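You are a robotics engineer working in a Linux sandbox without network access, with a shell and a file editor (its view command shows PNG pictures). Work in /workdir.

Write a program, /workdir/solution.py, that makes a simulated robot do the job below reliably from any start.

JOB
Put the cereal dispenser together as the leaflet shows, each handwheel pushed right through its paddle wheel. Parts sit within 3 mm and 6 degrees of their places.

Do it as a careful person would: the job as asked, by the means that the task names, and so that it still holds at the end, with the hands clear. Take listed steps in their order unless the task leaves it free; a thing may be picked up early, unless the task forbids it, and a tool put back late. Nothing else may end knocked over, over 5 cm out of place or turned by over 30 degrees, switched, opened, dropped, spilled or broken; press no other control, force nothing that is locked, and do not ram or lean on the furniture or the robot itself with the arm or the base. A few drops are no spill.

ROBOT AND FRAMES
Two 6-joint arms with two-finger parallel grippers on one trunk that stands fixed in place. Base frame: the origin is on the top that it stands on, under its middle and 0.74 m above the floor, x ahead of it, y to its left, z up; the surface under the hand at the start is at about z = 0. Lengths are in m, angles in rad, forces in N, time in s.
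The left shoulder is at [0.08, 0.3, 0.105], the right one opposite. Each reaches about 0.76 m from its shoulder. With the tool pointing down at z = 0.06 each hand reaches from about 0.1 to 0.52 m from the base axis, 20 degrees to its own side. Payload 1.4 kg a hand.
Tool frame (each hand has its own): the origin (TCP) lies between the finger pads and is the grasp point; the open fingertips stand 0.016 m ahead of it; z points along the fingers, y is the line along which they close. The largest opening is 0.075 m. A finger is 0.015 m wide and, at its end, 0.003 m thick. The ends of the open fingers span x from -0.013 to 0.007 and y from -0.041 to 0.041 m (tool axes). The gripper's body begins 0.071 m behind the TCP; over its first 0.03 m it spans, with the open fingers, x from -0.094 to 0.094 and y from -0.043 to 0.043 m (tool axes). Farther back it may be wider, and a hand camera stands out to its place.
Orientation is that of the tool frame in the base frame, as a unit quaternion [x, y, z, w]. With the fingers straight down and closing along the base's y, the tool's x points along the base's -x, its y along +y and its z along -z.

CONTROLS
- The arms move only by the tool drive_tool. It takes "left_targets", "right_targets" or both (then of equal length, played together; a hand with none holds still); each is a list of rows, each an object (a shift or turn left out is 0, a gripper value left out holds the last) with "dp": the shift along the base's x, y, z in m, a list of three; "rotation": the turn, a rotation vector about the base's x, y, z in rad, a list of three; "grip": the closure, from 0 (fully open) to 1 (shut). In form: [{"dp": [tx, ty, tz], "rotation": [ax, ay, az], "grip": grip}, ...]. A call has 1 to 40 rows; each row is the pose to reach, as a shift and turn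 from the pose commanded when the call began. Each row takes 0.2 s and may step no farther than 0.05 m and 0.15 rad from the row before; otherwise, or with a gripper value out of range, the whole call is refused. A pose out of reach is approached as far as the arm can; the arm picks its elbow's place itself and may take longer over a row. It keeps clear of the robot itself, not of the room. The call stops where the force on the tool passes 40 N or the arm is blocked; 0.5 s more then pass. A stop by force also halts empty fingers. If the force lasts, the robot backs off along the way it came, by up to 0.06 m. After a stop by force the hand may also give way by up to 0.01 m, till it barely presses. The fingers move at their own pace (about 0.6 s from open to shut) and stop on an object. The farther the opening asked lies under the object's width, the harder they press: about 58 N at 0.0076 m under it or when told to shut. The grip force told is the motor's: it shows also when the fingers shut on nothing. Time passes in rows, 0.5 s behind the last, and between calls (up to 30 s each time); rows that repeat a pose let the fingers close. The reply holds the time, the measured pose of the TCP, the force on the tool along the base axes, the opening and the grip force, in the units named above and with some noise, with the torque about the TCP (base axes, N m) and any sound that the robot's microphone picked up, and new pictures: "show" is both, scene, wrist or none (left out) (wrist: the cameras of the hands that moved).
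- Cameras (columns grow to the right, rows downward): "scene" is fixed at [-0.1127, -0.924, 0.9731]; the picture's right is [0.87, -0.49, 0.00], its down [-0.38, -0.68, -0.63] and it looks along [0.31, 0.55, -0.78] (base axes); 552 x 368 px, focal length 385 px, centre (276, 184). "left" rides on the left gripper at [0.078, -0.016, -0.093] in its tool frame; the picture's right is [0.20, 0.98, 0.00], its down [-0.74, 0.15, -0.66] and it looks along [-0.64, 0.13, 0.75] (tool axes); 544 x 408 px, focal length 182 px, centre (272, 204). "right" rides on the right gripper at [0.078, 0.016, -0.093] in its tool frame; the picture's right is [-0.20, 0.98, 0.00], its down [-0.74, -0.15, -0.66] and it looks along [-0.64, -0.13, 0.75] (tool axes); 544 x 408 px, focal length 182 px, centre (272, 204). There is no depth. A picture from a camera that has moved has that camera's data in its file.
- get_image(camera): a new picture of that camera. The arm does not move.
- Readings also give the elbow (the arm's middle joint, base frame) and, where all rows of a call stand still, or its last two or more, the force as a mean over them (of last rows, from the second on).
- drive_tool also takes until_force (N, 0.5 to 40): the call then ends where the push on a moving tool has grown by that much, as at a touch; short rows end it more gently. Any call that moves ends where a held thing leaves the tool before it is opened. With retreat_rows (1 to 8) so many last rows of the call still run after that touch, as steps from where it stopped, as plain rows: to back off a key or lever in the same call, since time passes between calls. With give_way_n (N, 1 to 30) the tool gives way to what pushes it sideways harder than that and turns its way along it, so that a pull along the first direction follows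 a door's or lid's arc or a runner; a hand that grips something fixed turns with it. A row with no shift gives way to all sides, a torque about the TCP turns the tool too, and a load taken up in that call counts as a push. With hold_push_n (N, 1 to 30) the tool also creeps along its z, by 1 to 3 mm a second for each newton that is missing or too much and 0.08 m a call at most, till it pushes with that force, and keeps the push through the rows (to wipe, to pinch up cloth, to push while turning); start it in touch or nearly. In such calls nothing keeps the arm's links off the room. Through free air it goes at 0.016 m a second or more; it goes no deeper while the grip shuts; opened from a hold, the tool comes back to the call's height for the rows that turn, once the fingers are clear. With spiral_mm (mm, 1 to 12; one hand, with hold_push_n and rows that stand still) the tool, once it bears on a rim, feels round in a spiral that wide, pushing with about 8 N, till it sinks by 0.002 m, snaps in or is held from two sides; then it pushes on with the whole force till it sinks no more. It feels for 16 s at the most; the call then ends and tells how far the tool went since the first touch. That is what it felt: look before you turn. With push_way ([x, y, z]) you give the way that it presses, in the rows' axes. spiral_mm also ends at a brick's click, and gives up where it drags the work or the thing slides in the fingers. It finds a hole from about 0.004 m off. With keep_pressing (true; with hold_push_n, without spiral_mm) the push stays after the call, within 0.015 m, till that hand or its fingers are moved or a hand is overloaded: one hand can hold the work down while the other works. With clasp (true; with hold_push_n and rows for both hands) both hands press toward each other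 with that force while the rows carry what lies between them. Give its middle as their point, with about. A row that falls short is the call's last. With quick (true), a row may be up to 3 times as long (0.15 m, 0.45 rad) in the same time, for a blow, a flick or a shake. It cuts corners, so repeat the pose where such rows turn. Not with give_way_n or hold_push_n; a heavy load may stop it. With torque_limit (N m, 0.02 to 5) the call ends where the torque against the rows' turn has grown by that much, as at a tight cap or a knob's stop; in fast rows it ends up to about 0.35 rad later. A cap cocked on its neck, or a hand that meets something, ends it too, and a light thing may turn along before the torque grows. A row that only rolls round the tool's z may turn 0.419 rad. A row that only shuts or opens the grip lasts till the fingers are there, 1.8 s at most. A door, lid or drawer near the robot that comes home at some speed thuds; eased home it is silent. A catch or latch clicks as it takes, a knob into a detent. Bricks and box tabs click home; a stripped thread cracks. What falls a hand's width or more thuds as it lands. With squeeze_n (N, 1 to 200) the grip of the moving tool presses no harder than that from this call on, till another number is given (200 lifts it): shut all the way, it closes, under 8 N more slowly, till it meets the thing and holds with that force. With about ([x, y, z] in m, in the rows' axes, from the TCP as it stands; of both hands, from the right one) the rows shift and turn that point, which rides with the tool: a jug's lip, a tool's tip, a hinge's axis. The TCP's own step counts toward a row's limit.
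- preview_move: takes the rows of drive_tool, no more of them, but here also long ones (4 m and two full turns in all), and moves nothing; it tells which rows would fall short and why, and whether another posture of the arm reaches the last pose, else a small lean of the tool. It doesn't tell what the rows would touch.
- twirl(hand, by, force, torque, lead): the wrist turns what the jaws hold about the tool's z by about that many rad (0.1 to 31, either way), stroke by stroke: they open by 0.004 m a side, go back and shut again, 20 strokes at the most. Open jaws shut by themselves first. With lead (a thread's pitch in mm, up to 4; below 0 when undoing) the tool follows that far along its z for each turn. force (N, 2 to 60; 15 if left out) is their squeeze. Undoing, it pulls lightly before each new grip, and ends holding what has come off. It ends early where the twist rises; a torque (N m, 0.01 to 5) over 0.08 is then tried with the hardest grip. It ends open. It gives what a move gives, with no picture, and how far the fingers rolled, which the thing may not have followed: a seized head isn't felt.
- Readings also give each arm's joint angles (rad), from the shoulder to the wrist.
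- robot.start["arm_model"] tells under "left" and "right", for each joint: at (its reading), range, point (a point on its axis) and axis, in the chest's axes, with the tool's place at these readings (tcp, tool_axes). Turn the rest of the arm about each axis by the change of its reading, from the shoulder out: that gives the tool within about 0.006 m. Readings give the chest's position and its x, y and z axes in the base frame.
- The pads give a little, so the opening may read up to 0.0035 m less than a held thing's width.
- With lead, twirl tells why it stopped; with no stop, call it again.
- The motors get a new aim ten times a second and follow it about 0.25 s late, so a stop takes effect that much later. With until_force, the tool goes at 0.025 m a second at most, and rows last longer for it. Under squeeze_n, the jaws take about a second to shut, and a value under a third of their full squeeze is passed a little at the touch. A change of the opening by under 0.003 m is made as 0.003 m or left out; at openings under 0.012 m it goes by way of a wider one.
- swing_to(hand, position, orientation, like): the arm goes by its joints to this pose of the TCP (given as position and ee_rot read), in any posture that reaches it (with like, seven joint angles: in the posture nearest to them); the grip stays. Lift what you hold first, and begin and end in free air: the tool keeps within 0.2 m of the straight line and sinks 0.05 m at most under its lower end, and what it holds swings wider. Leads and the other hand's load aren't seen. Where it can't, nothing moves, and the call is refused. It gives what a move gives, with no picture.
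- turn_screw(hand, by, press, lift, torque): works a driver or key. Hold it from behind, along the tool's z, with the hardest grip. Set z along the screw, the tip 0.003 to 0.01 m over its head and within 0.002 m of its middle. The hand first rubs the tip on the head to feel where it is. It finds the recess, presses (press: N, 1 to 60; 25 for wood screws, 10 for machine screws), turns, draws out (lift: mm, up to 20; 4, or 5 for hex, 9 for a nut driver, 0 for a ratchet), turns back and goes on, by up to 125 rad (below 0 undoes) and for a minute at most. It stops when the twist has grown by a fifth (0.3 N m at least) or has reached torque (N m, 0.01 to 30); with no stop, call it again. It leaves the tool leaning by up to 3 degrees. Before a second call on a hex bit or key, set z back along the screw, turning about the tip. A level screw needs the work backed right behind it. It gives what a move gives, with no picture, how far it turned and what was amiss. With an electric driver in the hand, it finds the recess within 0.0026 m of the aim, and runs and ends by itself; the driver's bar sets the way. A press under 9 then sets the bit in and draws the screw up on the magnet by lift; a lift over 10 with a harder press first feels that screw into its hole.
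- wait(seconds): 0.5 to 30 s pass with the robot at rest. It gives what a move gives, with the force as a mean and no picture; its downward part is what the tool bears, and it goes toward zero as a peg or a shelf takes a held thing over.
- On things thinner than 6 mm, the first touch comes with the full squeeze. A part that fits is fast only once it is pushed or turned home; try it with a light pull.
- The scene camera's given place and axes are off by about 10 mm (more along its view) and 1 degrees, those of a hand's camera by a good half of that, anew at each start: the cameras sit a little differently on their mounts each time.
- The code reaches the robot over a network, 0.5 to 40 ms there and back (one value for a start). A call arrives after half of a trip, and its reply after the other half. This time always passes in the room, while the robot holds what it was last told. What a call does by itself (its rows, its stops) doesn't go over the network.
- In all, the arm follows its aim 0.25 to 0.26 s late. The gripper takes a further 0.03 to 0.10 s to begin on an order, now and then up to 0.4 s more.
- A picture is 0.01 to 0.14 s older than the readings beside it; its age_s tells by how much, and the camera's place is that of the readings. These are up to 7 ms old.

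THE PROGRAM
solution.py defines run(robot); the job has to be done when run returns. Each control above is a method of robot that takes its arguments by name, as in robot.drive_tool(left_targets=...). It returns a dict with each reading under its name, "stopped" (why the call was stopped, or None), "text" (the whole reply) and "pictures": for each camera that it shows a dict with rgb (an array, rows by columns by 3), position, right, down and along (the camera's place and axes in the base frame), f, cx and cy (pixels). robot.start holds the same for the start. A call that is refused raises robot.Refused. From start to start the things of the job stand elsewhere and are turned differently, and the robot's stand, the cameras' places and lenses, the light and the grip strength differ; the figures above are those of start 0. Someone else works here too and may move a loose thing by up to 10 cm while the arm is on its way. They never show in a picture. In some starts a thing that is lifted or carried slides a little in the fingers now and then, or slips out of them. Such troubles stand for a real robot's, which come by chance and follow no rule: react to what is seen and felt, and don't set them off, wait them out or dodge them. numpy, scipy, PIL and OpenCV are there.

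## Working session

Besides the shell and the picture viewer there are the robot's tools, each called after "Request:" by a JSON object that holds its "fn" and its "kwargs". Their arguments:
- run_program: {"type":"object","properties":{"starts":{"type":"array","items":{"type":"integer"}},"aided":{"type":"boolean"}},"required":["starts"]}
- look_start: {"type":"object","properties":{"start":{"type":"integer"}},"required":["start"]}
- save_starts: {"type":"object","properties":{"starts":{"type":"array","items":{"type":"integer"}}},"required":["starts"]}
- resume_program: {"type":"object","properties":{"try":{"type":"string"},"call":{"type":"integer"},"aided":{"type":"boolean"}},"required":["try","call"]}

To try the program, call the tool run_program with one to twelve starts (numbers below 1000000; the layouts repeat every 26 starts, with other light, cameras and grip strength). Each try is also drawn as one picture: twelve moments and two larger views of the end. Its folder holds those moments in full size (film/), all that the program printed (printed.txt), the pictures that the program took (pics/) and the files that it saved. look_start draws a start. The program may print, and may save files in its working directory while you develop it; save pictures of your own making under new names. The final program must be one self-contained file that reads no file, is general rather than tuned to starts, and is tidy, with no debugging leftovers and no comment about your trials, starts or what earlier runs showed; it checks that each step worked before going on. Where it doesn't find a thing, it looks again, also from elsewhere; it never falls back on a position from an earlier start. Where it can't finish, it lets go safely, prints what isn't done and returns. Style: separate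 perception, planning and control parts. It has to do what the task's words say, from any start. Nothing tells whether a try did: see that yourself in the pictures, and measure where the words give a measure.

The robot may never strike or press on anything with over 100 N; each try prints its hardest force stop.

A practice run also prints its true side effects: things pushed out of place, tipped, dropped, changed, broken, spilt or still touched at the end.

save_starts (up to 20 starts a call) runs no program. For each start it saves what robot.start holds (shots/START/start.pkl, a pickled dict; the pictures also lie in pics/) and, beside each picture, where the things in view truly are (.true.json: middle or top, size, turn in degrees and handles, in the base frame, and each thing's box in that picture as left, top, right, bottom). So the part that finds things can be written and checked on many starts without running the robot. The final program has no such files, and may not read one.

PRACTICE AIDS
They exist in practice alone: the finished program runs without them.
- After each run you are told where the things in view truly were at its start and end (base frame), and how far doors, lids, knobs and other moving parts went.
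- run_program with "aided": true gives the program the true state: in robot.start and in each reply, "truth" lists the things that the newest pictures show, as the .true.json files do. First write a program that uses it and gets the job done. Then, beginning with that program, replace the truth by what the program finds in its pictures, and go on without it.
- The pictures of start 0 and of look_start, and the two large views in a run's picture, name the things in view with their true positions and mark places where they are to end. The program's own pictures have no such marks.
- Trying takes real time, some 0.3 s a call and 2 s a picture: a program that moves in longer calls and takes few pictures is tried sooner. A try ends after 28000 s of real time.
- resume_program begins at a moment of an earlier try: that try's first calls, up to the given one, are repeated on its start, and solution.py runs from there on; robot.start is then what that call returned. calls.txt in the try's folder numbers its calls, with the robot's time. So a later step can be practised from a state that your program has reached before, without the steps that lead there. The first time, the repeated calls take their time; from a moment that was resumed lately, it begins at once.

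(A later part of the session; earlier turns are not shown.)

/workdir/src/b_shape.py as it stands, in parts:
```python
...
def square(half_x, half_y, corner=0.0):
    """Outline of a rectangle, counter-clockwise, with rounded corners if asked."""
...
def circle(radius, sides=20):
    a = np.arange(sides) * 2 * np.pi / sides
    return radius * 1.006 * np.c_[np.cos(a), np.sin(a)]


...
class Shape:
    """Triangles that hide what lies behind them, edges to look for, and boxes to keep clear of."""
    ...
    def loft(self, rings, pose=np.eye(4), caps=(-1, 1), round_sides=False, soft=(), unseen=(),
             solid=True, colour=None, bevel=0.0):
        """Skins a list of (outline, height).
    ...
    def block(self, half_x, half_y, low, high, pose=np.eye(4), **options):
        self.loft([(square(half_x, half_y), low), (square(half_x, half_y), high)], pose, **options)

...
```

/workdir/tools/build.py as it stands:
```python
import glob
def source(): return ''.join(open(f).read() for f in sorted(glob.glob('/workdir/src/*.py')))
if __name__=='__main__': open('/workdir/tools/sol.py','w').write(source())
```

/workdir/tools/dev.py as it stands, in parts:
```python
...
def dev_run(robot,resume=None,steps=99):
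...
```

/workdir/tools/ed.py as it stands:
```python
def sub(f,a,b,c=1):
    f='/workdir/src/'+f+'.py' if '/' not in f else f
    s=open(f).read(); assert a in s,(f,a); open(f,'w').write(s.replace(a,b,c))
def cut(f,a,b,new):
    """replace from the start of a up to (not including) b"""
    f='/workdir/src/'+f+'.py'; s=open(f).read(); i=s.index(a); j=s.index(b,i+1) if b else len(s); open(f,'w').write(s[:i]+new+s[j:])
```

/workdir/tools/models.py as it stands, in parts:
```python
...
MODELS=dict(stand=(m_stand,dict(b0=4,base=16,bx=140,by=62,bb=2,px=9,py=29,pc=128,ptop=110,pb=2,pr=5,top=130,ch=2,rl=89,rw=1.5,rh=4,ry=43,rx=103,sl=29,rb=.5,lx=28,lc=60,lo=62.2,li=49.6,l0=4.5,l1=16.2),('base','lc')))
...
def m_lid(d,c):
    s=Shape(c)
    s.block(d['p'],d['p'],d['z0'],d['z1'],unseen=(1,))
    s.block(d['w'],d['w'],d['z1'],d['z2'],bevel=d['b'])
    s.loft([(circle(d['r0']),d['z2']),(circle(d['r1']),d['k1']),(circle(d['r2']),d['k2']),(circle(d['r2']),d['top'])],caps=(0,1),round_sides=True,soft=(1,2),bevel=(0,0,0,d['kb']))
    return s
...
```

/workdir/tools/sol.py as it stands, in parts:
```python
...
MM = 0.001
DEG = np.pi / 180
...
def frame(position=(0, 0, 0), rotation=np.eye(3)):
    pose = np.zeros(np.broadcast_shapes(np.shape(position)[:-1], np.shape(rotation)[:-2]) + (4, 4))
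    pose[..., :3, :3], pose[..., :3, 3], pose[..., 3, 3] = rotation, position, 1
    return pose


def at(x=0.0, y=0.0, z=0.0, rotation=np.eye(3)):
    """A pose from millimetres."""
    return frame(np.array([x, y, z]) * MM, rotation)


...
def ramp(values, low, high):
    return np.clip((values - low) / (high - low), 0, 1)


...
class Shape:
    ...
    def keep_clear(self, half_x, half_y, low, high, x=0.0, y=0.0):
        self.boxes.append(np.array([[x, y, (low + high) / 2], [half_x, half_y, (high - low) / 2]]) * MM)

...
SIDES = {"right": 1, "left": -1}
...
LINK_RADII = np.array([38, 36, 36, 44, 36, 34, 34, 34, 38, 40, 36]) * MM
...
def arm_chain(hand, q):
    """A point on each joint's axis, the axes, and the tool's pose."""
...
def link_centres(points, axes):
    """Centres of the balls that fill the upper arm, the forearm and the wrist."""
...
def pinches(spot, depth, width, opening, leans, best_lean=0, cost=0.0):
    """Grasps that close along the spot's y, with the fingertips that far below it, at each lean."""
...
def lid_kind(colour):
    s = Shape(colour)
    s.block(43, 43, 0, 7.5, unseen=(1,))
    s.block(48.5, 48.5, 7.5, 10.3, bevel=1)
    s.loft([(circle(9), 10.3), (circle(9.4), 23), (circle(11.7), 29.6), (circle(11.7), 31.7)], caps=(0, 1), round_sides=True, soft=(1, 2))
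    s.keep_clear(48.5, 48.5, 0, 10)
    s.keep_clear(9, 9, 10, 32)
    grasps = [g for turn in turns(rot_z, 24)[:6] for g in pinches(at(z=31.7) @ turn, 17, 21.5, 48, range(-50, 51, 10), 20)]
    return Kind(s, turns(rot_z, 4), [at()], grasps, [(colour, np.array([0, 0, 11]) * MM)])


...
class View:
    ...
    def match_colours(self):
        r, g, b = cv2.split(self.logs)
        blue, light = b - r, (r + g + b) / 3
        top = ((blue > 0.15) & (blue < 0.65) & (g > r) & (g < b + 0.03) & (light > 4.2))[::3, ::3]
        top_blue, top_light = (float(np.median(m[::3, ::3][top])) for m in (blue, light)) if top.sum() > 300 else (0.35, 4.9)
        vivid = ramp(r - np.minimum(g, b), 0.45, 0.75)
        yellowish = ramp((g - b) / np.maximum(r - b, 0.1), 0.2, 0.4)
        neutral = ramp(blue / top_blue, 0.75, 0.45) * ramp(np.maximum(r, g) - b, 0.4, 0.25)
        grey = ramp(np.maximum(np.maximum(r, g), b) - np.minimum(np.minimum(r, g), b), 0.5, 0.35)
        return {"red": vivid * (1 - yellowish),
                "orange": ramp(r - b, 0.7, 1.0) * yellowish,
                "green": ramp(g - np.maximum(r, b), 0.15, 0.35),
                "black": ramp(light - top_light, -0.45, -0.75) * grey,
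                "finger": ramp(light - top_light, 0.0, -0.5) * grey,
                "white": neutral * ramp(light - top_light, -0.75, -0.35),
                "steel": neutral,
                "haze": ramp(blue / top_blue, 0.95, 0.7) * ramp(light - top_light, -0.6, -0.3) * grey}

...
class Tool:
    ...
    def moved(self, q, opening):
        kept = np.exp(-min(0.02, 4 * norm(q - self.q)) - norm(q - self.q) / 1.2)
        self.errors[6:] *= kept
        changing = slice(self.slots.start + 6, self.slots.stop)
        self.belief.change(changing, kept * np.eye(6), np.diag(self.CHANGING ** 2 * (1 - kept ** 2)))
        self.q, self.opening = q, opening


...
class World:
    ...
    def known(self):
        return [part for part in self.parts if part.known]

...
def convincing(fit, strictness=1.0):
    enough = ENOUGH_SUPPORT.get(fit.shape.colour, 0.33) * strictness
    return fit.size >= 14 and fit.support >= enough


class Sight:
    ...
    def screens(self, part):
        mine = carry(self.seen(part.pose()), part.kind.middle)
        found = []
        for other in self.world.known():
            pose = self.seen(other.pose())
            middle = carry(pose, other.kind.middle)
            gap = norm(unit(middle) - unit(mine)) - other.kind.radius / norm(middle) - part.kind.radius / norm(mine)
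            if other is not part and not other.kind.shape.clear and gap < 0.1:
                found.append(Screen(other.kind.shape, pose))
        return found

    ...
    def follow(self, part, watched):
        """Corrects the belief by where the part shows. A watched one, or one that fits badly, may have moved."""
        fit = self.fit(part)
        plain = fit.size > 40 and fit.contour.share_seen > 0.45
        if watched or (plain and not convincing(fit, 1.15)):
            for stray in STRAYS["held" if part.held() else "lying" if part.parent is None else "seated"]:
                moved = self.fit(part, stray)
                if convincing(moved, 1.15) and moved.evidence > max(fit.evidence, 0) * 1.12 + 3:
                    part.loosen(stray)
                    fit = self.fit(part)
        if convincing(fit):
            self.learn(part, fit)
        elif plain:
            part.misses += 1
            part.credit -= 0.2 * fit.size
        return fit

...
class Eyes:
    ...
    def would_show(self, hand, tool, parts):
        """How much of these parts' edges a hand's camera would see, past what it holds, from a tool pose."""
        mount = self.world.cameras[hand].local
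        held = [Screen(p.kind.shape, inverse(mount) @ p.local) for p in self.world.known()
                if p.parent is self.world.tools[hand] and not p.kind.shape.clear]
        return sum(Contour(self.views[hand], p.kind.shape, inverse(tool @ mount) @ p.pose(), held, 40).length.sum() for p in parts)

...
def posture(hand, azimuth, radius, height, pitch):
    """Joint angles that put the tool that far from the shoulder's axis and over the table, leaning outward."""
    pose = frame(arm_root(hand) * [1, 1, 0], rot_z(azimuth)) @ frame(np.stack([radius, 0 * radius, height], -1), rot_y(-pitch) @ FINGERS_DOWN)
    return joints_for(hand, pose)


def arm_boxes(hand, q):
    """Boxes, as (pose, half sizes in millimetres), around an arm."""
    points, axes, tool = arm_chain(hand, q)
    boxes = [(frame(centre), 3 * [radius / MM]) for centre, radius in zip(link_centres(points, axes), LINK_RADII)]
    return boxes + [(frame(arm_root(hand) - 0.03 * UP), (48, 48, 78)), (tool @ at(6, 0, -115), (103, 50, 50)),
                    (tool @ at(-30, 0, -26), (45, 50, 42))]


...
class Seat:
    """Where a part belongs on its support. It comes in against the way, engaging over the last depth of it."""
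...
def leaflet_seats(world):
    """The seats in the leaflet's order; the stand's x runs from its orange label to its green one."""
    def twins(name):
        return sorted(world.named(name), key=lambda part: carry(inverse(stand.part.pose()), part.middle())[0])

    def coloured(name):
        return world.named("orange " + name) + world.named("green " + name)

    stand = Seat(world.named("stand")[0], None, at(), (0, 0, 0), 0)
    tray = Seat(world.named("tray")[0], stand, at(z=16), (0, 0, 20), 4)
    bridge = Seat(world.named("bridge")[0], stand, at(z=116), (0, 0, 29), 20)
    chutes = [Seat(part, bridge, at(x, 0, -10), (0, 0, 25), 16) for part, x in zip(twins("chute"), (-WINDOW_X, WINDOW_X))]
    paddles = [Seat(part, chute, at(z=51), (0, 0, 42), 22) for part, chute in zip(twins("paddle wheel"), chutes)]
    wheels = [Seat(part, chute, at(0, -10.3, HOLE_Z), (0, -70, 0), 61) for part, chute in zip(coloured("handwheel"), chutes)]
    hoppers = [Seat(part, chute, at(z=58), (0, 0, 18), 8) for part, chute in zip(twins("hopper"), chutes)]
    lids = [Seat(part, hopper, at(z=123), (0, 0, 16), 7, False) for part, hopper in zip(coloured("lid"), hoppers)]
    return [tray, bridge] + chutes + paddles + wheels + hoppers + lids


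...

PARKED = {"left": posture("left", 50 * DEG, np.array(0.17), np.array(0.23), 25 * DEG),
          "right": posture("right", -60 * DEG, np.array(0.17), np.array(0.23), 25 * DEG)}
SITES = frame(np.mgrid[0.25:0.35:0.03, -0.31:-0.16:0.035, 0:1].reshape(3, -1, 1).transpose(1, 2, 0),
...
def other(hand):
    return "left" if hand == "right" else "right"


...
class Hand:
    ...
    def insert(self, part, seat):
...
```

View /workdir/view/a.png

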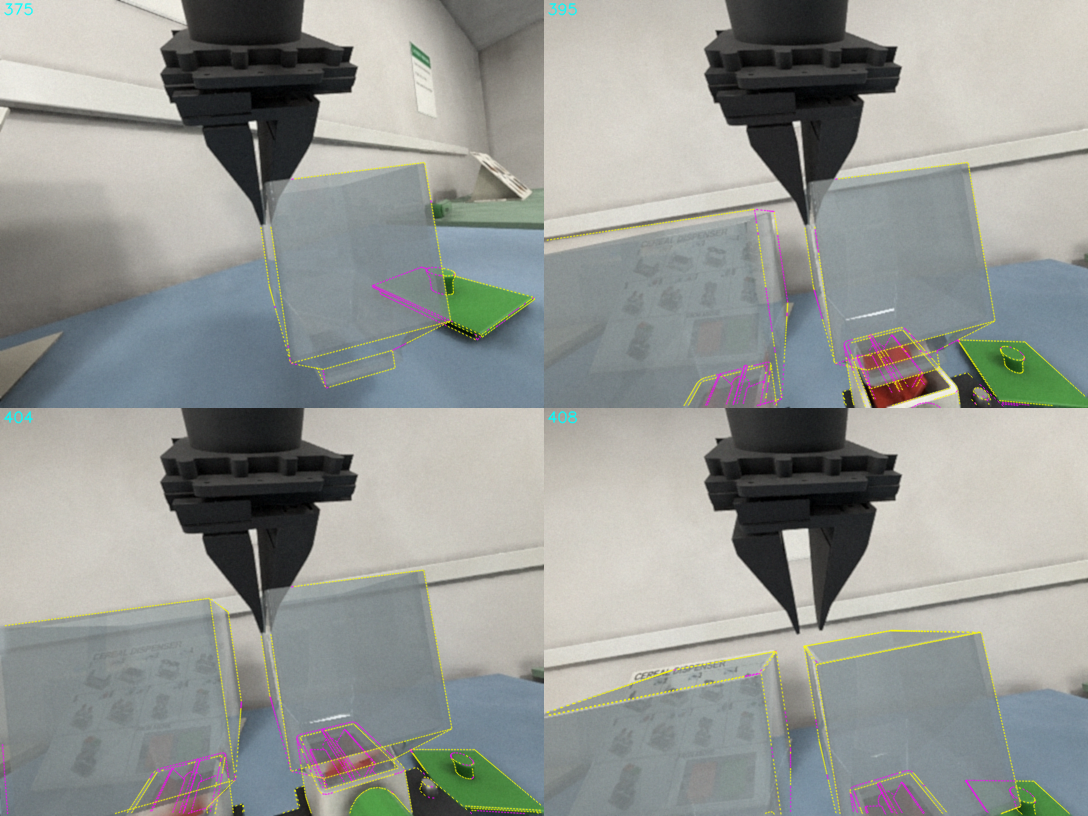

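```bash
cd /workdir; export OMP_NUM_THREADS=1; cat tools/ed.py; python3 - <<'E'
import sys; sys.path.insert(0,'tools')
from ed import *
sub('g_sight',"if other is not part and not other.kind.shape.clear and gap < 0.1:","if other is not part and gap < 0.1 and not (other.kind.shape.clear and other.kind is part.kind):")
sub('g_sight',"if convincing(moved, 1.15) and moved.evidence >","if convincing(moved, 1.15) and moved.size > 30 and moved.evidence >")
sub('g_sight',"""for p in self.world.known()
                if p.parent is self.world.tools[hand] and not p.kind.shape.clear]""","""for p in self.world.known() if p.parent is self.world.tools[hand]]""")
sub('k_plan',"Seat(part, chute, at(z=58), (0, 0, 18), 8)","Seat(part, chute, at(z=60), (0, 0, 17), 6)")
sub('k_plan','''PARKED = {"left": posture("left", 50 * DEG, np.array(0.17), np.array(0.23), 25 * DEG),
          "right": posture("right", -60 * DEG, np.array(0.17), np.array(0.23), 25 * DEG)}''','''PARKED = {"left": posture("left", 65 * DEG, np.array(0.25), np.array(0.23), 25 * DEG),
          "right": posture("right", -95 * DEG, np.array(0.26), np.array(0.23), 25 * DEG)}''')
sub('j_room','''"""Boxes, as (pose, half sizes in millimetres), around an arm."""''','''"""Boxes, as (pose, half sizes in millimetres), around an arm; the robot wants much room at its elbow and forearm."""''')
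sub('j_room',"boxes = [(frame(centre), 3 * [radius / MM]) for centre, radius in zip(link_centres(points, axes), LINK_RADII)]",
"boxes = [(frame(centre), 3 * [radius / MM + 45 * (k > 2)]) for k, (centre, radius) in enumerate(zip(link_centres(points, axes), LINK_RADII))]")
E
python3 tools/build.py; python3 -c "
import sys; sys.path.insert(0,'tools')
from sol import *
for h in SIDES: print((PARKED[h]/DEG).round(), arm_chain(h,PARKED[h])[0][2:5].round(2).tolist())"
cat > solution.py <<'E'
exec(open('/workdir/tools/dev.py').read())
def run(robot):
    dev_run(robot,('022',408),6)
E
sed -n 405,412p runs/022_start1/calls.txt
```

```text
def sub(f,a,b,c=1):
    f='/workdir/src/'+f+'.py' if '/' not in f else f
    s=open(f).read(); assert a in s,(f,a); open(f,'w').write(s.replace(a,b,c))
def cut(f,a,b,new):
    """replace from the start of a up to (not including) b"""
    f='/workdir/src/'+f+'.py'; s=open(f).read(); i=s.index(a); j=s.index(b,i+1) if b else len(s); open(f,'w').write(s[:i]+new+s[j:])
[-95. -11.  91.  75.  90.  -0.] [[0.06, -0.27, 0.36], [0.04, -0.5, 0.47], [0.04, -0.53, 0.4]]
[-65. -13.  93.  76.  90.   0.] [[0.04, 0.26, 0.36], [0.14, 0.47, 0.47], [0.15, 0.5, 0.4]]
405 823.4 s drive_tool
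406 824.4 s drive_tool
407 827.1 s drive_tool
408 827.1 s get_image
```

Request:
{"fn": "resume_program", "kwargs": {"try": "022_start1", "call": 408, "aided": true}}

```text
start 1: the program ran to its end; ended at 945 s after 41 calls; force stops 0; side effects: none; picture: runs/023_start1/film.png
truly, at the start (base frame, m): dispenser stand middle [0.255, -0.199, 0.065], turned -81.0 degrees; crumb tray middle [0.265, -0.661, 0.01], turned -3.0 degrees; dispenser bridge middle [0.281, 0.29, 0.006], turned -19.0 degrees; dispenser chute middle [0.133, 0.01, 0.033], turned -100.0 degrees; paddle wheel middle [0.296, 0.053, 0.019], turned -99.0 degrees; orange handwheel middle [0.217, 0.162, 0.017], turned -90.0 degrees; cereal hopper middle [0.394, 0.025, 0.065], turned -87.0 degrees; orange hopper lid middle [0.33, 0.142, 0.016], turned -90.0 degrees; dispenser chute middle [0.166, -0.41, 0.033], turned -77.0 degrees; paddle wheel middle [0.135, -0.484, 0.019], turned -95.0 degrees; green handwheel middle [0.217, -0.562, 0.017], turned -90.0 degrees; cereal hopper middle [0.431, -0.319, 0.065], turned -114.0 degrees; green hopper lid middle [0.403, -0.465, 0.016], turned -101.0 degrees; dispenser leaflet middle [0.584, 0.126, 0.133], turned -93.0 degrees
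truly, at the end (base frame, m): dispenser stand middle [0.255, -0.199, 0.065], turned -81.0 degrees; crumb tray middle [0.254, -0.199, 0.026], turned 99.0 degrees; dispenser bridge middle [0.256, -0.198, 0.116], turned -81.0 degrees; dispenser chute middle [0.247, -0.138, 0.139], turned -81.0 degrees; paddle wheel middle [0.247, -0.138, 0.157], turned -81.0 degrees; orange handwheel middle [0.236, -0.14, 0.157], turned -86.0 degrees; cereal hopper middle [0.247, -0.138, 0.231], turned -81.0 degrees; orange hopper lid middle [0.33, 0.142, 0.016], turned -90.0 degrees; dispenser chute middle [0.266, -0.258, 0.139], turned -81.0 degrees; paddle wheel middle [0.265, -0.258, 0.157], turned -81.0 degrees; green handwheel middle [0.254, -0.259, 0.157], turned -87.0 degrees; cereal hopper middle [0.266, -0.258, 0.231], turned -81.0 degrees; green hopper lid middle [0.403, -0.465, 0.016], turned -101.0 degrees; dispenser leaflet middle [0.584, 0.126, 0.133], turned -93.0 degrees
Trying again, as the orange lid is not where it was.
Trying again, as the orange lid is not where it was.
Trying again, as the orange lid is not where it was.
Trying again, as the orange lid is not where it was.
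Trying again, as the orange lid is not where it was.
Trying again, as the orange lid is not where it was.
```

```bash
cd /workdir; export OMP_NUM_THREADS=1; N=24 W=200 tools/lg 023
```

```text
/workdir/runs/023_start1
411 834 look right orli 0.49/202
413 837 look right !orli 0.29/285
413 837 TROUBLE the orange lid is not where it was T [-325.1 127.4 16. ] yaw -9 tilt 0 z [0.0, 0.032] bel [ -7. -16. 3.] st [0.255, -0.199]
414 837 look scene !pawh 0.00/0 !orli 0.74/11 !pawh 0.00/0
417 852 look left !pawh 0.00/0 !pawh 0.00/0
417 852 MOVE orange lid right 2.5 seat [ 64. 31. 96. 6. 114. 22.] [ 36. -25. 88. 67. 85. -4.] plan 1s
421 868 look right orli 0.48/206
423 872 look right !orli 0.28/275
423 872 TROUBLE the orange lid is not where it was T [-325.1 127.4 16. ] yaw -9 tilt 0 z [0.0, 0.032] bel [-7. 0. 3.] st [0.255, -0.199]
424 872 look scene !pawh 0.00/0 !pawh 0.00/0
426 875 look right !orli 0.28/279
426 875 TROUBLE the orange lid is not where it was T [-325.1 127.4 16. ] yaw -9 tilt 0 z [0.0, 0.032] bel [-6. -0. 3.] st [0.255, -0.199]
427 875 look scene !pawh 0.00/0 !orli 0.72/10 !pawh 0.00/0
430 890 look left !pawh 0.00/0 !pawh 0.00/0
430 890 MOVE orange lid right 2.6 seat [ 64. 31. 96. 6. 114. 22.] [ 37. -25. 88. 67. 86. -3.] plan 1s
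434 906 look right orli 0.48/208
436 909 look right !orli 0.29/273
436 909 TROUBLE the orange lid is not where it was T [-325.1 127.4 16. ] yaw -9 tilt 0 z [0.0, 0.032] bel [-5. -2. 3.] st [0.255, -0.199]
437 909 look scene !pawh 0.00/0 !pawh 0.00/0
439 912 look right !orli 0.29/278
439 912 TROUBLE the orange lid is not where it was T [-325.1 127.4 16. ] yaw -9 tilt 0 z [0.0, 0.032] bel [-5. -2. 2.] st [0.255, -0.199]
440 912 look scene !pawh 0.00/0 !orli 0.73/11 !pawh 0.00/0
443 927 look left !pawh 0.00/0 !pawh 0.00/0
443 927 MOVE orange lid right 2.7 seat [ 64. 31. 96. 6. 114. 22.] [ 37. -25. 88. 67. 86. -3.] plan 1s
Trying again, as the orange lid is not where it was.
Trying again, as the orange lid is not where it was.
Trying again, as the orange lid is not where it was.
Trying again, as the orange lid is not where it was.
Trying again, as the orange lid is not where it was.
```

```bash
cd /workdir; export OMP_NUM_THREADS=1; cat tools/zoom.py; cat tools/refine.py; grep -n "def lid" -A14 tools/models.py; python3 tools/zoom.py "orange lid" 2 023:411-413
```

```text
"""zoom.py name count run:ranges.. : raw crops of the largest views of a part"""
exec(open('/workdir/tools/relook.py').read().split("if __name__")[0])
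name,count=sys.argv[1],int(sys.argv[2]); out=[]
for spec in sys.argv[3:]:
    run,ns=(spec+':').split(':')[:2]; run=glob.glob('/workdir/runs/%s*'%run)[0].split('/')[-1]
    for f in glob.glob(f'/workdir/runs/{run}/look_*t.pkl'):
        n=f.split('look_')[1][:-4]; k=int(n.split('_')[0])
        if ns and not any(int(r.split('-')[0])<=k<=int(r.split('-')[-1]) for r in ns.split(',')): continue
        W,cam,pic,watched,T=load(run,n); s=Sight(W,cam,pic); s.mask_robot()
        for p in W.known():
            if name in p.name and s.in_view(p)>40:
                c=Contour(s.view,p.kind.shape,s.seen(p.pose()),s.screens(p))
                if len(c.pixels)>10:
                    lo=np.maximum(c.pixels.min(0)-10,0).astype(int); hi=np.minimum(c.pixels.max(0)+10,s.view.size).astype(int)
                    out.append((c.length.sum(),k,s.view.rgb[lo[1]:hi[1],lo[0]:hi[0]][::-1,::-1].copy()))
out.sort(key=lambda e:-e[0]); ims=[]; S=int(os.environ.get('SZ',330))
for _,k,im in out[:count]:
    sc=S/max(im.shape[:2]); im=cv2.resize((255*(im/255)**.75).astype(np.uint8),None,fx=sc,fy=sc,interpolation=cv2.INTER_CUBIC); cv2.putText(im,str(k),(3,14),0,.5,(0,255,255),1); ims.append(im)
sheet(ims,4,os.environ.get('OUT','/workdir/view/a.png'))
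"""refine.py model run:n,n.. [run:..] : measures a part's sizes from logged looks"""
exec(open('/workdir/tools/relook.py').read().split("if __name__")[0])
exec(open('/workdir/tools/models.py').read())
def gather(name,specs,maxd=0.3):
    out=[]
    for spec in specs:
        run,ns=(spec+':').split(':')[:2]; run=glob.glob('/workdir/runs/%s*'%run)[0].split('/')[-1]
        fs=sorted(glob.glob(f'/workdir/runs/{run}/look_*t.pkl'),key=lambda f:int(f.split('look_')[1].split('_')[0]))
        for f in fs:
            n=f.split('look_')[1][:-4]; k=int(n.split('_')[0])
            if ns and not any(int(r.split('-')[0])<=k<=int(r.split('-')[-1]) for r in ns.split(',')): continue
            W,s,tried,watched,T=redo(run,n)
            for p,fit in tried.items():
                if name in p.name and fit.size>60 and norm(carry(fit.pose,p.kind.middle))<maxd: out.append([s.view,fit.pose,s.screens(p),run[:3]+':%d'%k,p.kind.shape.colour])
    return out
def refine(model,views,iters=8,loose=(0.6,0.3)):
    make,d,fixed=MODELS[model]; d=dict(d); keys=[k for k in d if k not in fixed]; d0=dict(d)
    for it in range(iters):
        H=np.eye(len(keys))/1.5**2; g=np.array([d0[k]-d[k] for k in keys])/1.5**2; fits=[]; sh={}
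        for v in views:
            if v[4] not in sh:
                s=make(d,v[4]); sh[v[4]]=s,[make({**d,k:d[k]+.01},v[4]) for k in keys]
            s,ds=sh[v[4]]; f=Fit(v[0],s,v[1],np.diag(spread(*loose)**2),v[2]); v[1]=f.pose; fits.append(f)
            c=f.contour
            if len(c.points)<10: continue
            c.search(3); w0=1.3 if it<iters//2 else .8
            m=c.merits*np.exp(-.5*(c.offsets/w0)**2); j=m.argmax(1); i=np.arange(len(j)); r=c.offsets[i,j]; w=m[i,j]*c.length
            S=c.slopes(); J=[]; R=f.pose[:3,:3]
            L,Rn=(s.edges[c.edge,k]@R.T for k in(2,3)); both=L+Rn
            pl=unit(np.c_[c.normals,-np.sum(c.normals*c.points[:,:2],1)/c.points[:,2]])
            rd=unit(np.where(c.outline[:,None],pl,both))-both/np.maximum(1+np.sum(L*Rn,1),.3)[:,None]
            for s2 in ds:
                e=(s2.edges-s.edges)[c.edge]; mv=((1-c.share[:,None])*e[:,0]+c.share[:,None]*e[:,1])@R.T+(s2.bevels-s.bevels)[c.edge,None]*rd
                J.append(np.sum(S[:,:3]*mv,1)/.01)
            J=np.array(J).T; A=(S.T*w)@S+np.diag(1/spread(3,1)**2); B=(S.T*w)@J; X=np.linalg.solve(A,B)
            H+=(J.T*w)@J-B.T@X; g+=(J.T*w)@r-X.T@((S.T*w)@r)
        st=np.clip(np.linalg.solve(H,g),-.8,.8)
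        for k,x in zip(keys,st): d[k]+=x
    sd=np.sqrt(np.diag(np.linalg.inv(H)))
    print(' '.join('%s=%.2f(%.2f)'%(k,d[k],x) for k,x in zip(keys,sd))); print([(v[3],round(float(f.support),2)) for v,f in zip(views,fits)])
    return fits
if __name__=='__main__':
    views=gather(sys.argv[1],sys.argv[2:],float(os.environ.get('MAXD',.3))); fits=refine(sys.argv[1],views)
    pick=[int(i) for i in os.environ['PICK'].split(',')] if 'PICK' in os.environ else np.argsort([-f.size for f in fits])[:4]
    sheet([draw(views[i][0],[fits[i]],int(os.environ.get('SZ',700)),'fit',text=views[i][3]) for i in pick],int(os.environ.get('COLS',2)))
```

View /workdir/view/a.png

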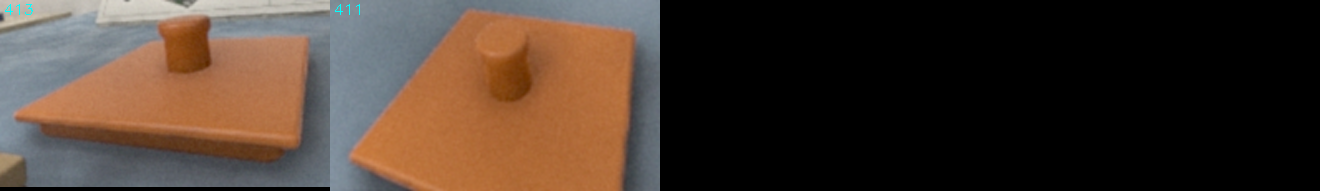

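```bash
cd /workdir; export OMP_NUM_THREADS=1; cat tools/models.py | tail -22; COLS=2 python3 tools/relook.py 023 411,413 600 fit
```

```text
        s.plate(c-g,m,z*facing,facing=facing)
        for side in(-1,1):
            s.plate((e-c-g)/2,w,z*facing,at(side*(e+c+g)/2),facing); s.mark(circle(d['r'],12),at(side*d['p'],0,z*facing,rot_x((1-facing)*np.pi/2)))
            for bar in(-1,1):
                s.plate(g,(f-h)/2,z*facing,at(side*c,bar*(f+h)/2),facing); s.plate((g-h)/2,h,z*facing,at(side*c+bar*(g+h)/2),facing)
    for side in(-1,1): s.loft([(square(h,h),z),(square(h,h),-z)],at(side*c),caps=(1,-1),solid=False)
    return s
MODELS['bridge']=(m_bridge,dict(w=22,f=36,g=36,h=22.2,m=18,e=140,z=6,c=60,r=5.5,p=128),('c',))
def m_wheel(d,c):
    s=Shape(c)
    s.loft([(circle(d['r']),d['a']),(circle(d['r']),d['b'])],ALONG_Y,round_sides=True,bevel=(d['ba'],d['bb']))
    s.loft([(circle(d['cr'],12),d['b']),(circle(d['cr'],12),d['c'])],ALONG_Y,caps=(0,1),round_sides=True,unseen=(0,))
    s.loft([(circle(d['sr'],12),d['c']),(circle(d['sr'],12),d['t']),(circle(d['tr'],12),d['e'])],ALONG_Y,caps=(0,1),round_sides=True,soft=(1,2),colour='white')
    return s
MODELS['handwheel']=(m_wheel,dict(r=17.3,a=-42.5,b=-22.5,ba=1,bb=1,cr=7,c=-19.5,sr=4.1,t=37,tr=2.5,e=42.5),('e',))
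def m_lid(d,c):
    s=Shape(c)
    s.block(d['p'],d['p'],d['z0'],d['z1'],unseen=(1,))
    s.block(d['w'],d['w'],d['z1'],d['z2'],bevel=d['b'])
    s.loft([(circle(d['r0']),d['z2']),(circle(d['r1']),d['k1']),(circle(d['r2']),d['k2']),(circle(d['r2']),d['top'])],caps=(0,1),round_sides=True,soft=(1,2),bevel=(0,0,0,d['kb']))
    return s
MODELS['lid']=(m_lid,dict(p=43,z0=0,z1=6.5,w=48.3,z2=9.4,b=0.7,r0=8.5,r1=8.5,k1=22,r2=10.5,k2=28,top=31,kb=1),('top',))
411 orli 0.49/202
413 !orli 0.29/285
```

View /workdir/view/a.png

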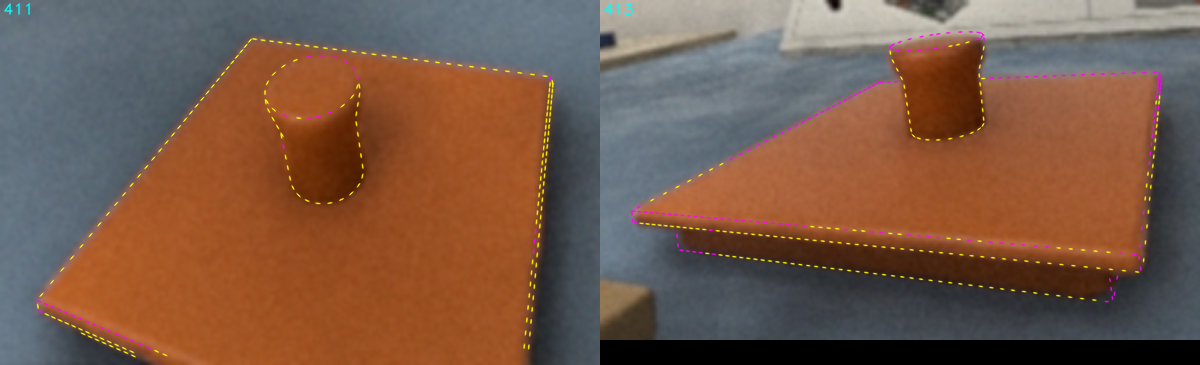

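```bash
cd /workdir; export OMP_NUM_THREADS=1; cat src/b_shape.py; python3 - <<'E'
s=open('tools/models.py').read()
i=s.index('def m_lid')
s=s[:i]+'''def m_lid(d,c):
    s=Shape(c)
    plug=square(d['p'],d['p'],d['pc'])
    s.loft([(plug,d['z0']),(plug,d['z1'])],round_sides=True,unseen=(1,),bevel=(d['pb'],0))
    s.block(d['w'],d['w'],d['z1'],d['z2'],bevel=d['b'])
    s.loft([(circle(d['r0']),d['z2']),(circle(d['r1']),d['k1']),(circle(d['r2']),d['k2']),(circle(d['r2']),d['top'])],caps=(0,1),round_sides=True,soft=(1,2),bevel=(0,0,0,d['kb']))
    return s
MODELS['lid']=(m_lid,dict(p=43.5,pc=3,pb=0.5,z0=0,z1=7.3,w=48.3,z2=10.2,b=1.2,r0=9,r1=9.2,k1=23,r2=11,k2=27,top=32,kb=2),('z0',))
'''
open('tools/models.py','w').write(s)
E
MAXD=0.22 SZ=560 PICK=0,1,2,3 python3 tools/refine.py lid 023:411,413,421,423 022:370,408,404,398 019
```

```text
# ======================================================================================
# Shapes of the parts (millimetres in the calls, metres in the results)
# ======================================================================================

def square(half_x, half_y, corner=0.0):
    """Outline of a rectangle, counter-clockwise, with rounded corners if asked."""
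    points = []
    for k, (sx, sy) in enumerate(((1, 1), (-1, 1), (-1, -1), (1, -1))):
        for a in (np.linspace(0, 90, 3) + 90 * k) * DEG if corner else [0.0]:
            points.append((sx * (half_x - corner) + corner * np.cos(a),
                           sy * (half_y - corner) + corner * np.sin(a)))
    return np.array(points)


def circle(radius, sides=20):
    a = np.arange(sides) * 2 * np.pi / sides
    return radius * 1.006 * np.c_[np.cos(a), np.sin(a)]


ALONG_Y = turned(rot_x(-np.pi / 2))


class Shape:
    """Triangles that hide what lies behind them, edges to look for, and boxes to keep clear of."""

    def __init__(self, colour, clear=False):
        self.colour, self.clear = colour, clear
        self.triangles = np.zeros((0, 3, 3))
        self.edges = np.zeros((0, 4, 3))
        self.outline_only = np.zeros(0, bool)
        self.edge_colours, self.bevels = [], np.zeros(0)
        self.boxes = []

    def add_edge(self, a, b, left, right, outline_only, colour, bevel=0.0):
        self.bevels = np.append(self.bevels, bevel * MM)
        self.edges = np.concatenate([self.edges, [[a, b, left, right]]])
        self.outline_only = np.append(self.outline_only, outline_only)
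        self.edge_colours.append(colour or self.colour)

    def loft(self, rings, pose=np.eye(4), caps=(-1, 1), round_sides=False, soft=(), unseen=(),
             solid=True, colour=None, bevel=0.0):
        """Skins a list of (outline, height).

        A cap is the z direction that the end face looks along, or 0 for none. Soft rings and round
        sides show only where they are the outline; unseen rings are never looked for. The bevel is
        the radius by which the edges, or those of each ring, are rounded.
        """
        loops = [carry(pose, np.c_[o, np.full(len(o), z)] * MM) for o, z in rings]
        count, bevels = len(loops[0]), np.broadcast_to(bevel, len(rings))
        ahead = (np.arange(count) + 1) % count
        bands = [unit(np.cross(hi[ahead] - lo, hi - lo[ahead])) for lo, hi in zip(loops, loops[1:])]
        ends = [np.tile(pose[:3, 2] * cap, (count, 1)) if cap else band
                for cap, band in zip(caps, (bands[0], bands[-1]))]
        faces = []
        for lo, hi, band in zip(loops, loops[1:], bands):
            for i, j in enumerate(ahead):
                faces += [(lo[i], lo[j], hi[j]), (lo[i], hi[j], hi[i])]
                self.add_edge(lo[j], hi[j], band[i], band[j], round_sides, colour, 0.0 if round_sides else bevels[0])
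        normals = [ends[0]] + bands + [ends[1]]
        for k, loop in enumerate(loops):
            if k not in unseen:
                for i, j in enumerate(ahead):
                    self.add_edge(loop[i], loop[j], normals[k][i], normals[k + 1][i], k in soft, colour, bevels[k])
        for cap, loop in zip(caps, (loops[0], loops[-1])):
            if cap and solid:
                faces += [(loop[0], loop[i], loop[i + 1])[::cap] for i in range(1, count - 1)]
        self.triangles = np.concatenate([self.triangles, faces])

    def block(self, half_x, half_y, low, high, pose=np.eye(4), **options):
        self.loft([(square(half_x, half_y), low), (square(half_x, half_y), high)], pose, **options)

    def plate(self, half_x, half_y, z, pose=np.eye(4), facing=1):
        """A face without edges."""
        p = carry(pose, np.c_[square(half_x, half_y), np.full(4, z)] * MM)
        self.triangles = np.concatenate([self.triangles, [p[[0, 1, 2]][::facing], p[[0, 2, 3]][::facing]]])

    def mark(self, outline, pose, colour=None):
        """A line drawn on a face that looks along the pose's z."""
        loop = carry(pose, np.c_[outline, np.zeros(len(outline))] * MM)
        for a, b in zip(loop, np.roll(loop, -1, 0)):
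            self.add_edge(a, b, pose[:3, 2], pose[:3, 2], False, colour or "any")

    def keep_clear(self, half_x, half_y, low, high, x=0.0, y=0.0):
        self.boxes.append(np.array([[x, y, (low + high) / 2], [half_x, half_y, (high - low) / 2]]) * MM)

    def keep_walls_clear(self, half_x, half_y, low, high):
        for side in (-1, 1):
            self.keep_clear(half_x, 1.5, low, high, y=side * (half_y - 1.5))
            self.keep_clear(1.5, half_y, low, high, x=side * (half_x - 1.5))

    def skin(self, spacing=26 * MM):
        """Points spread over the boxes."""
        points = []
        for centre, half in self.boxes:
            lines = [np.linspace(-h, h, int(2 * h / spacing) + 2) if h > 3 * MM else [0.0] for h in half]
            points += list(centre + np.stack(np.meshgrid(*lines), -1).reshape(-1, 3))
        return np.array(points)[np.unique(np.round(np.array(points) / (9 * MM)), axis=0, return_index=True)[1]]
p=42.95(0.40) pc=4.03(0.73) pb=1.12(1.00) z1=8.82(0.40) w=48.44(0.30) z2=9.45(0.40) b=-0.37(0.43) r0=8.98(0.19) r1=9.76(0.26) k1=23.44(0.98) r2=11.79(0.22) k2=27.44(0.85) top=30.56(0.44) kb=0.65(0.87)
[('023:411', 0.51), ('023:413', 0.31), ('023:421', 0.54), ('023:423', 0.31), ('019:148', 0.42), ('019:150', 0.43), ('019:204', 0.7), ('019:206', 0.72)]
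```

View /workdir/view/a.png

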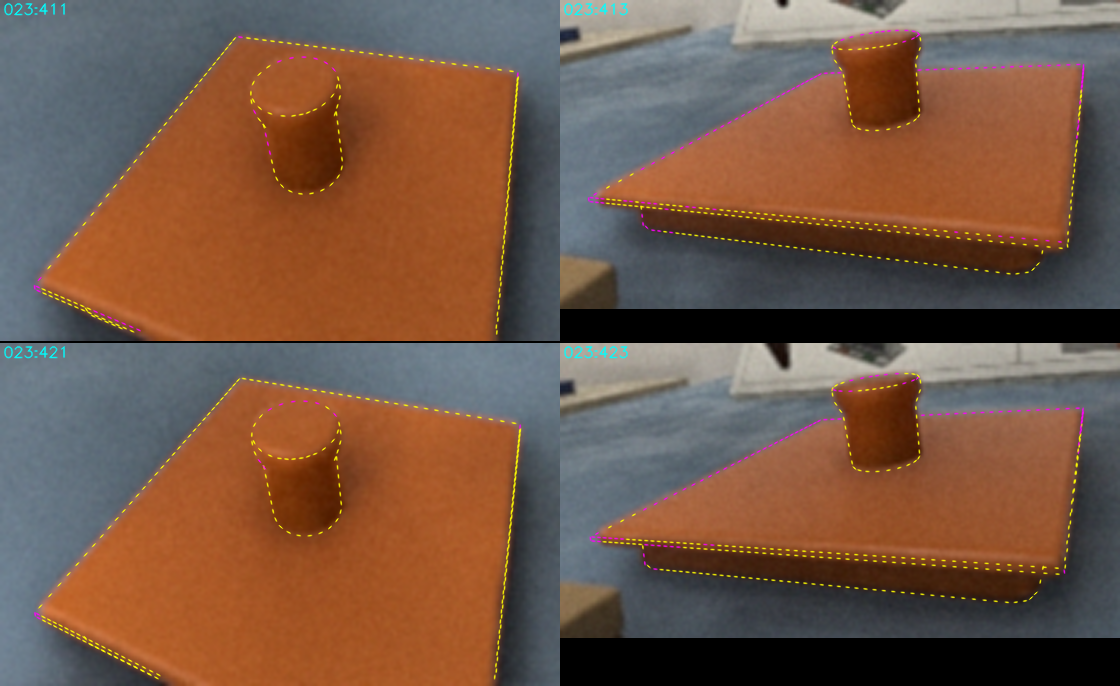

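```bash
cd /workdir; export OMP_NUM_THREADS=1; python3 - <<'E'
import sys; sys.path.insert(0,'tools')
from ed import *
sub('e_fit','"orange": ramp(r - b, 0.7, 1.0) * yellowish,','"orange": np.maximum(ramp(r - b, 0.7, 1.0), ramp(r - g, 0.24, 0.36) * ramp(r - b, 0.4, 0.55)) * yellowish,')
E
python3 tools/build.py; sed -i "s/('z0',))$/('z0','top'))/" tools/models.py; MAXD=0.22 SZ=560 PICK=1,3 python3 tools/refine.py lid 023:411,413,421,423 022:370,408,404,398 019:148,150,204,206
```

```text
p=43.69(0.36) pc=3.43(0.83) pb=2.28(0.69) z1=8.72(0.26) w=48.04(0.29) z2=10.94(0.24) b=-0.94(0.47) r0=9.27(0.19) r1=9.48(0.26) k1=23.53(0.90) r2=11.76(0.18) k2=28.21(0.73) kb=0.54(0.71)
[('023:411', 0.61), ('023:413', 0.56), ('023:421', 0.61), ('023:423', 0.55), ('019:148', 0.59), ('019:150', 0.6), ('019:204', 0.72), ('019:206', 0.65)]
```

View /workdir/view/a.png

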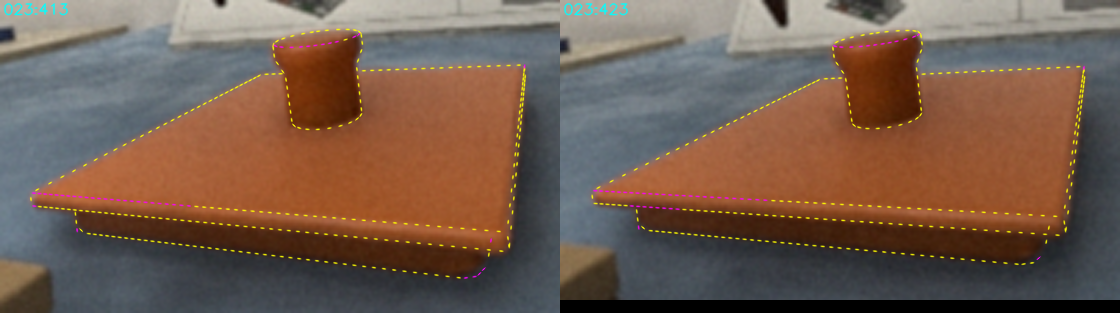

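```bash
cd /workdir; export OMP_NUM_THREADS=1; python3 - <<'E'
import sys; sys.path.insert(0,'tools')
from ed import *
cut('d_parts',"    s.block(43, 43, 0, 7.5","    s.keep_clear(48.5, 48.5, 0, 10)",'''    plug = square(43.7, 43.7, 3.4)
    s.loft([(plug, 0), (plug, 8.4)], round_sides=True, unseen=(1,), bevel=(1.8, 0))
    s.block(48.3, 48.3, 8.4, 11.1, bevel=0.3)
    s.loft([(circle(9.2), 11.1), (circle(9.5), 23.5), (circle(11.8), 28.2), (circle(11.8), 32)], caps=(0, 1), round_sides=True,
           soft=(1, 2), bevel=(0, 0, 0, 0.8))
''')
sub('d_parts',"pinches(at(z=31.7) @ turn, 17, 21.5, 48","pinches(at(z=32) @ turn, 17, 22, 48")
sub('k_plan',"Seat(part, hopper, at(z=123), (0, 0, 16), 7, False)","Seat(part, hopper, at(z=121.7), (0, 0, 17), 8, False)")
E
python3 tools/build.py
```

```text
(no output)
```

Request:
{"fn": "resume_program", "kwargs": {"try": "022_start1", "call": 408, "aided": true}}

```text
start 1: the program ran to its end; ended at 928 s after 58 calls; force stops 0; side effects: none; picture: runs/024_start1/film.png
truly, at the start (base frame, m): dispenser stand middle [0.255, -0.199, 0.065], turned -81.0 degrees; crumb tray middle [0.265, -0.661, 0.01], turned -3.0 degrees; dispenser bridge middle [0.281, 0.29, 0.006], turned -19.0 degrees; dispenser chute middle [0.133, 0.01, 0.033], turned -100.0 degrees; paddle wheel middle [0.296, 0.053, 0.019], turned -99.0 degrees; orange handwheel middle [0.217, 0.162, 0.017], turned -90.0 degrees; cereal hopper middle [0.394, 0.025, 0.065], turned -87.0 degrees; orange hopper lid middle [0.33, 0.142, 0.016], turned -90.0 degrees; dispenser chute middle [0.166, -0.41, 0.033], turned -77.0 degrees; paddle wheel middle [0.135, -0.484, 0.019], turned -95.0 degrees; green handwheel middle [0.217, -0.562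, 0.017], turned -90.0 degrees; cereal hopper middle [0.431, -0.319, 0.065], turned -114.0 degrees; green hopper lid middle [0.403, -0.465, 0.016], turned -101.0 degrees; dispenser leaflet middle [0.584, 0.126, 0.133], turned -93.0 degrees
truly, at the end (base frame, m): dispenser stand middle [0.255, -0.199, 0.065], turned -81.0 degrees; crumb tray middle [0.254, -0.199, 0.026], turned 99.0 degrees; dispenser bridge middle [0.256, -0.198, 0.116], turned -81.0 degrees; dispenser chute middle [0.247, -0.138, 0.139], turned -81.0 degrees; cereal hopper middle [0.247, -0.138, 0.231], turned -81.0 degrees; orange hopper lid middle [0.247, -0.139, 0.305], turned -81.0 degrees; dispenser chute middle [0.265, -0.258, 0.139], turned -81.0 degrees; green handwheel middle [0.254, -0.259, 0.157], turned -87.0 degrees; cereal hopper middle [0.266, -0.258, 0.231], turned -80.0 degrees; green hopper lid middle [0.266, -0.258, 0.305], turned -80.0 degrees
```

```bash
cd /workdir; N=90 W=170 tools/lg 024
```

```text
/workdir/runs/024_start1
411 834 look right orli 0.56/214
413 837 look right orli 0.49/304
416 845 grip 0 -> 22.7
418 848 look right orli 0.46/252
420 852 look scene !pawh 0.00/0 !pawh 0.00/0
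421 852 look right orli 0.47/252 ho 0.43/328
423 854 look right !st 0.00/0 !br 0.00/0 !ch 0.00/0 orli 0.46/252 !pawh 0.00/0 ho 0.48/305
425 860 misfit@11 1.6 0.1 [ 0.7 -1.3 0. -0.2 -0.1 0.1]
426 862 misfit@11 0.3 0.6 [ 0.2 0.1 0.5 0.1 -0.1 0.1]
427 862 look right !st 0.00/0 !br 0.00/0 !ch 0.00/0 orli 0.48/251 !pawh 0.00/0 ho 0.49/301
427 862 misfit@11 1.4 0.6 [ 0.9 0.9 0.4 0. -0.3 -0.2]
428 865 misfit@11 0.8 -0.7 [-0.7 -0. -0.8 0.1 -0.1 0.1]
429 865 look right !st 0.00/0 !br 0.00/0 !ch 0.00/0 orli 0.48/251 !pawh 0.00/0 ho 0.57/292
429 865 misfit@11 0.5 -3.5 [-0.3 0.4 -3.7 0.4 0.1 0. ]
431 868 look right !st 0.00/0 !br 0.00/0 !ch 0.00/0 orli 0.40/199 !pawh 0.00/0 ho 0.60/232
431 868 misfit@0 2.3 0.8 [-0.9 1.5 0.5 0.7 0.2 -0.4]
433 870 grip 35 -> 34.7
435 873 look right orli 0.55/267
435 873 DONE orange lid [-0.6 0.7 0. 0.1 0. -0. ] T [-60.5 1.5 305. ] yaw 0 tilt 0 z [0.289, 0.321] bel [ 2. -9. -2.] st [0.255, -0.199]
437 878 look right grli 0.61/166
439 881 look right grli 0.42/295
442 889 grip 0 -> 22.7
444 892 look right grli 0.37/280
446 895 look scene !pawh 0.00/0 !pawh 0.00/0
447 895 look right ho 0.41/219 grli 0.43/279
449 898 look right !st 0.00/0 !br 0.00/0 ho 0.39/349 !ch 0.00/0 grli 0.43/276
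451 904 misfit@11 0.9 0.5 [ 0.4 0.3 0.3 -0.2 -0.1 -0.3]
452 904 look right !st 0.00/0 !br 0.00/0 !pawh 0.00/0 ho 0.43/226 !ch 0.00/0 grli 0.45/276
452 904 misfit@11 1.2 0.1 [ 0.9 0.4 -0.1 -0.2 -0.2 -0.2]
454 907 look right !st 0.00/0 !br 0.00/0 !pawh 0.00/0 ho 0.68/231 !ch 0.00/0 grli 0.34/215
454 907 misfit@0 1.8 3.3 [ 0.2 0.2 2.6 1.1 -0.5 -1.3]
454 907 misfit@0 1.8 3.3 [ 0.2 0.2 2.6 1.1 -0.5 -1.3]
456 912 misfit@11 1.2 0.7 [ 0.8 0.1 0.5 0.4 -0. -0.3]
457 915 misfit@11 0.5 0.3 [-0.3 0.2 0.3 -0.1 0.1 0.1]
458 915 look right !st 0.00/0 !br 0.00/0 !pawh 0.00/0 ho 0.52/229 !ch 0.00/0 grli 0.44/276
458 915 misfit@11 0.9 0.4 [-0.5 0.6 0.2 0.2 0.3 0.1]
460 918 look right !st 0.00/0 !br 0.00/0 !pawh 0.00/0 ho 0.64/234 !ch 0.00/0 grli 0.34/215
460 918 misfit@0 1.4 2.6 [ 0.5 0.9 2.1 0.6 -0.4 0.3]
462 920 grip 35 -> 35.0
464 923 look right grli 0.49/257
464 923 DONE green lid [ 0.6 0.1 0.2 0.5 -0.1 0.1] T [ 60. 1.6 305. ] yaw 1 tilt 0 z [0.289, 0.321] bel [ 2. -2. -3.] st [0.255, -0.199]
464 923 FINISHED
466 928 look scene !pawh 0.00/0 !pawh 0.00/0
466 928 END tr [-0.2 -1. -0. ] yaw 0.0 tilt 0
466 928 END br [-0.8 1.1 0. ] yaw 0.0 tilt 0
466 928 END ch [-1.5 1.6 0. ] yaw 0.0 tilt 0
466 928 END ch [-0.2 0.6 0. ] yaw 0.0 tilt 0
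466 928 END grha [-0.9 -0.2 -0. ] yaw -6.0 tilt 91
466 928 END ho [-1.5 1.6 0. ] yaw 0.0 tilt 0
466 928 END ho [-0. 1.6 0. ] yaw 1.0 tilt 0
466 928 END orli [-0.5 1.5 1.3] yaw 0.0 tilt 0
466 928 END grli [-0. 1.6 1.3] yaw 1.0 tilt 0
```

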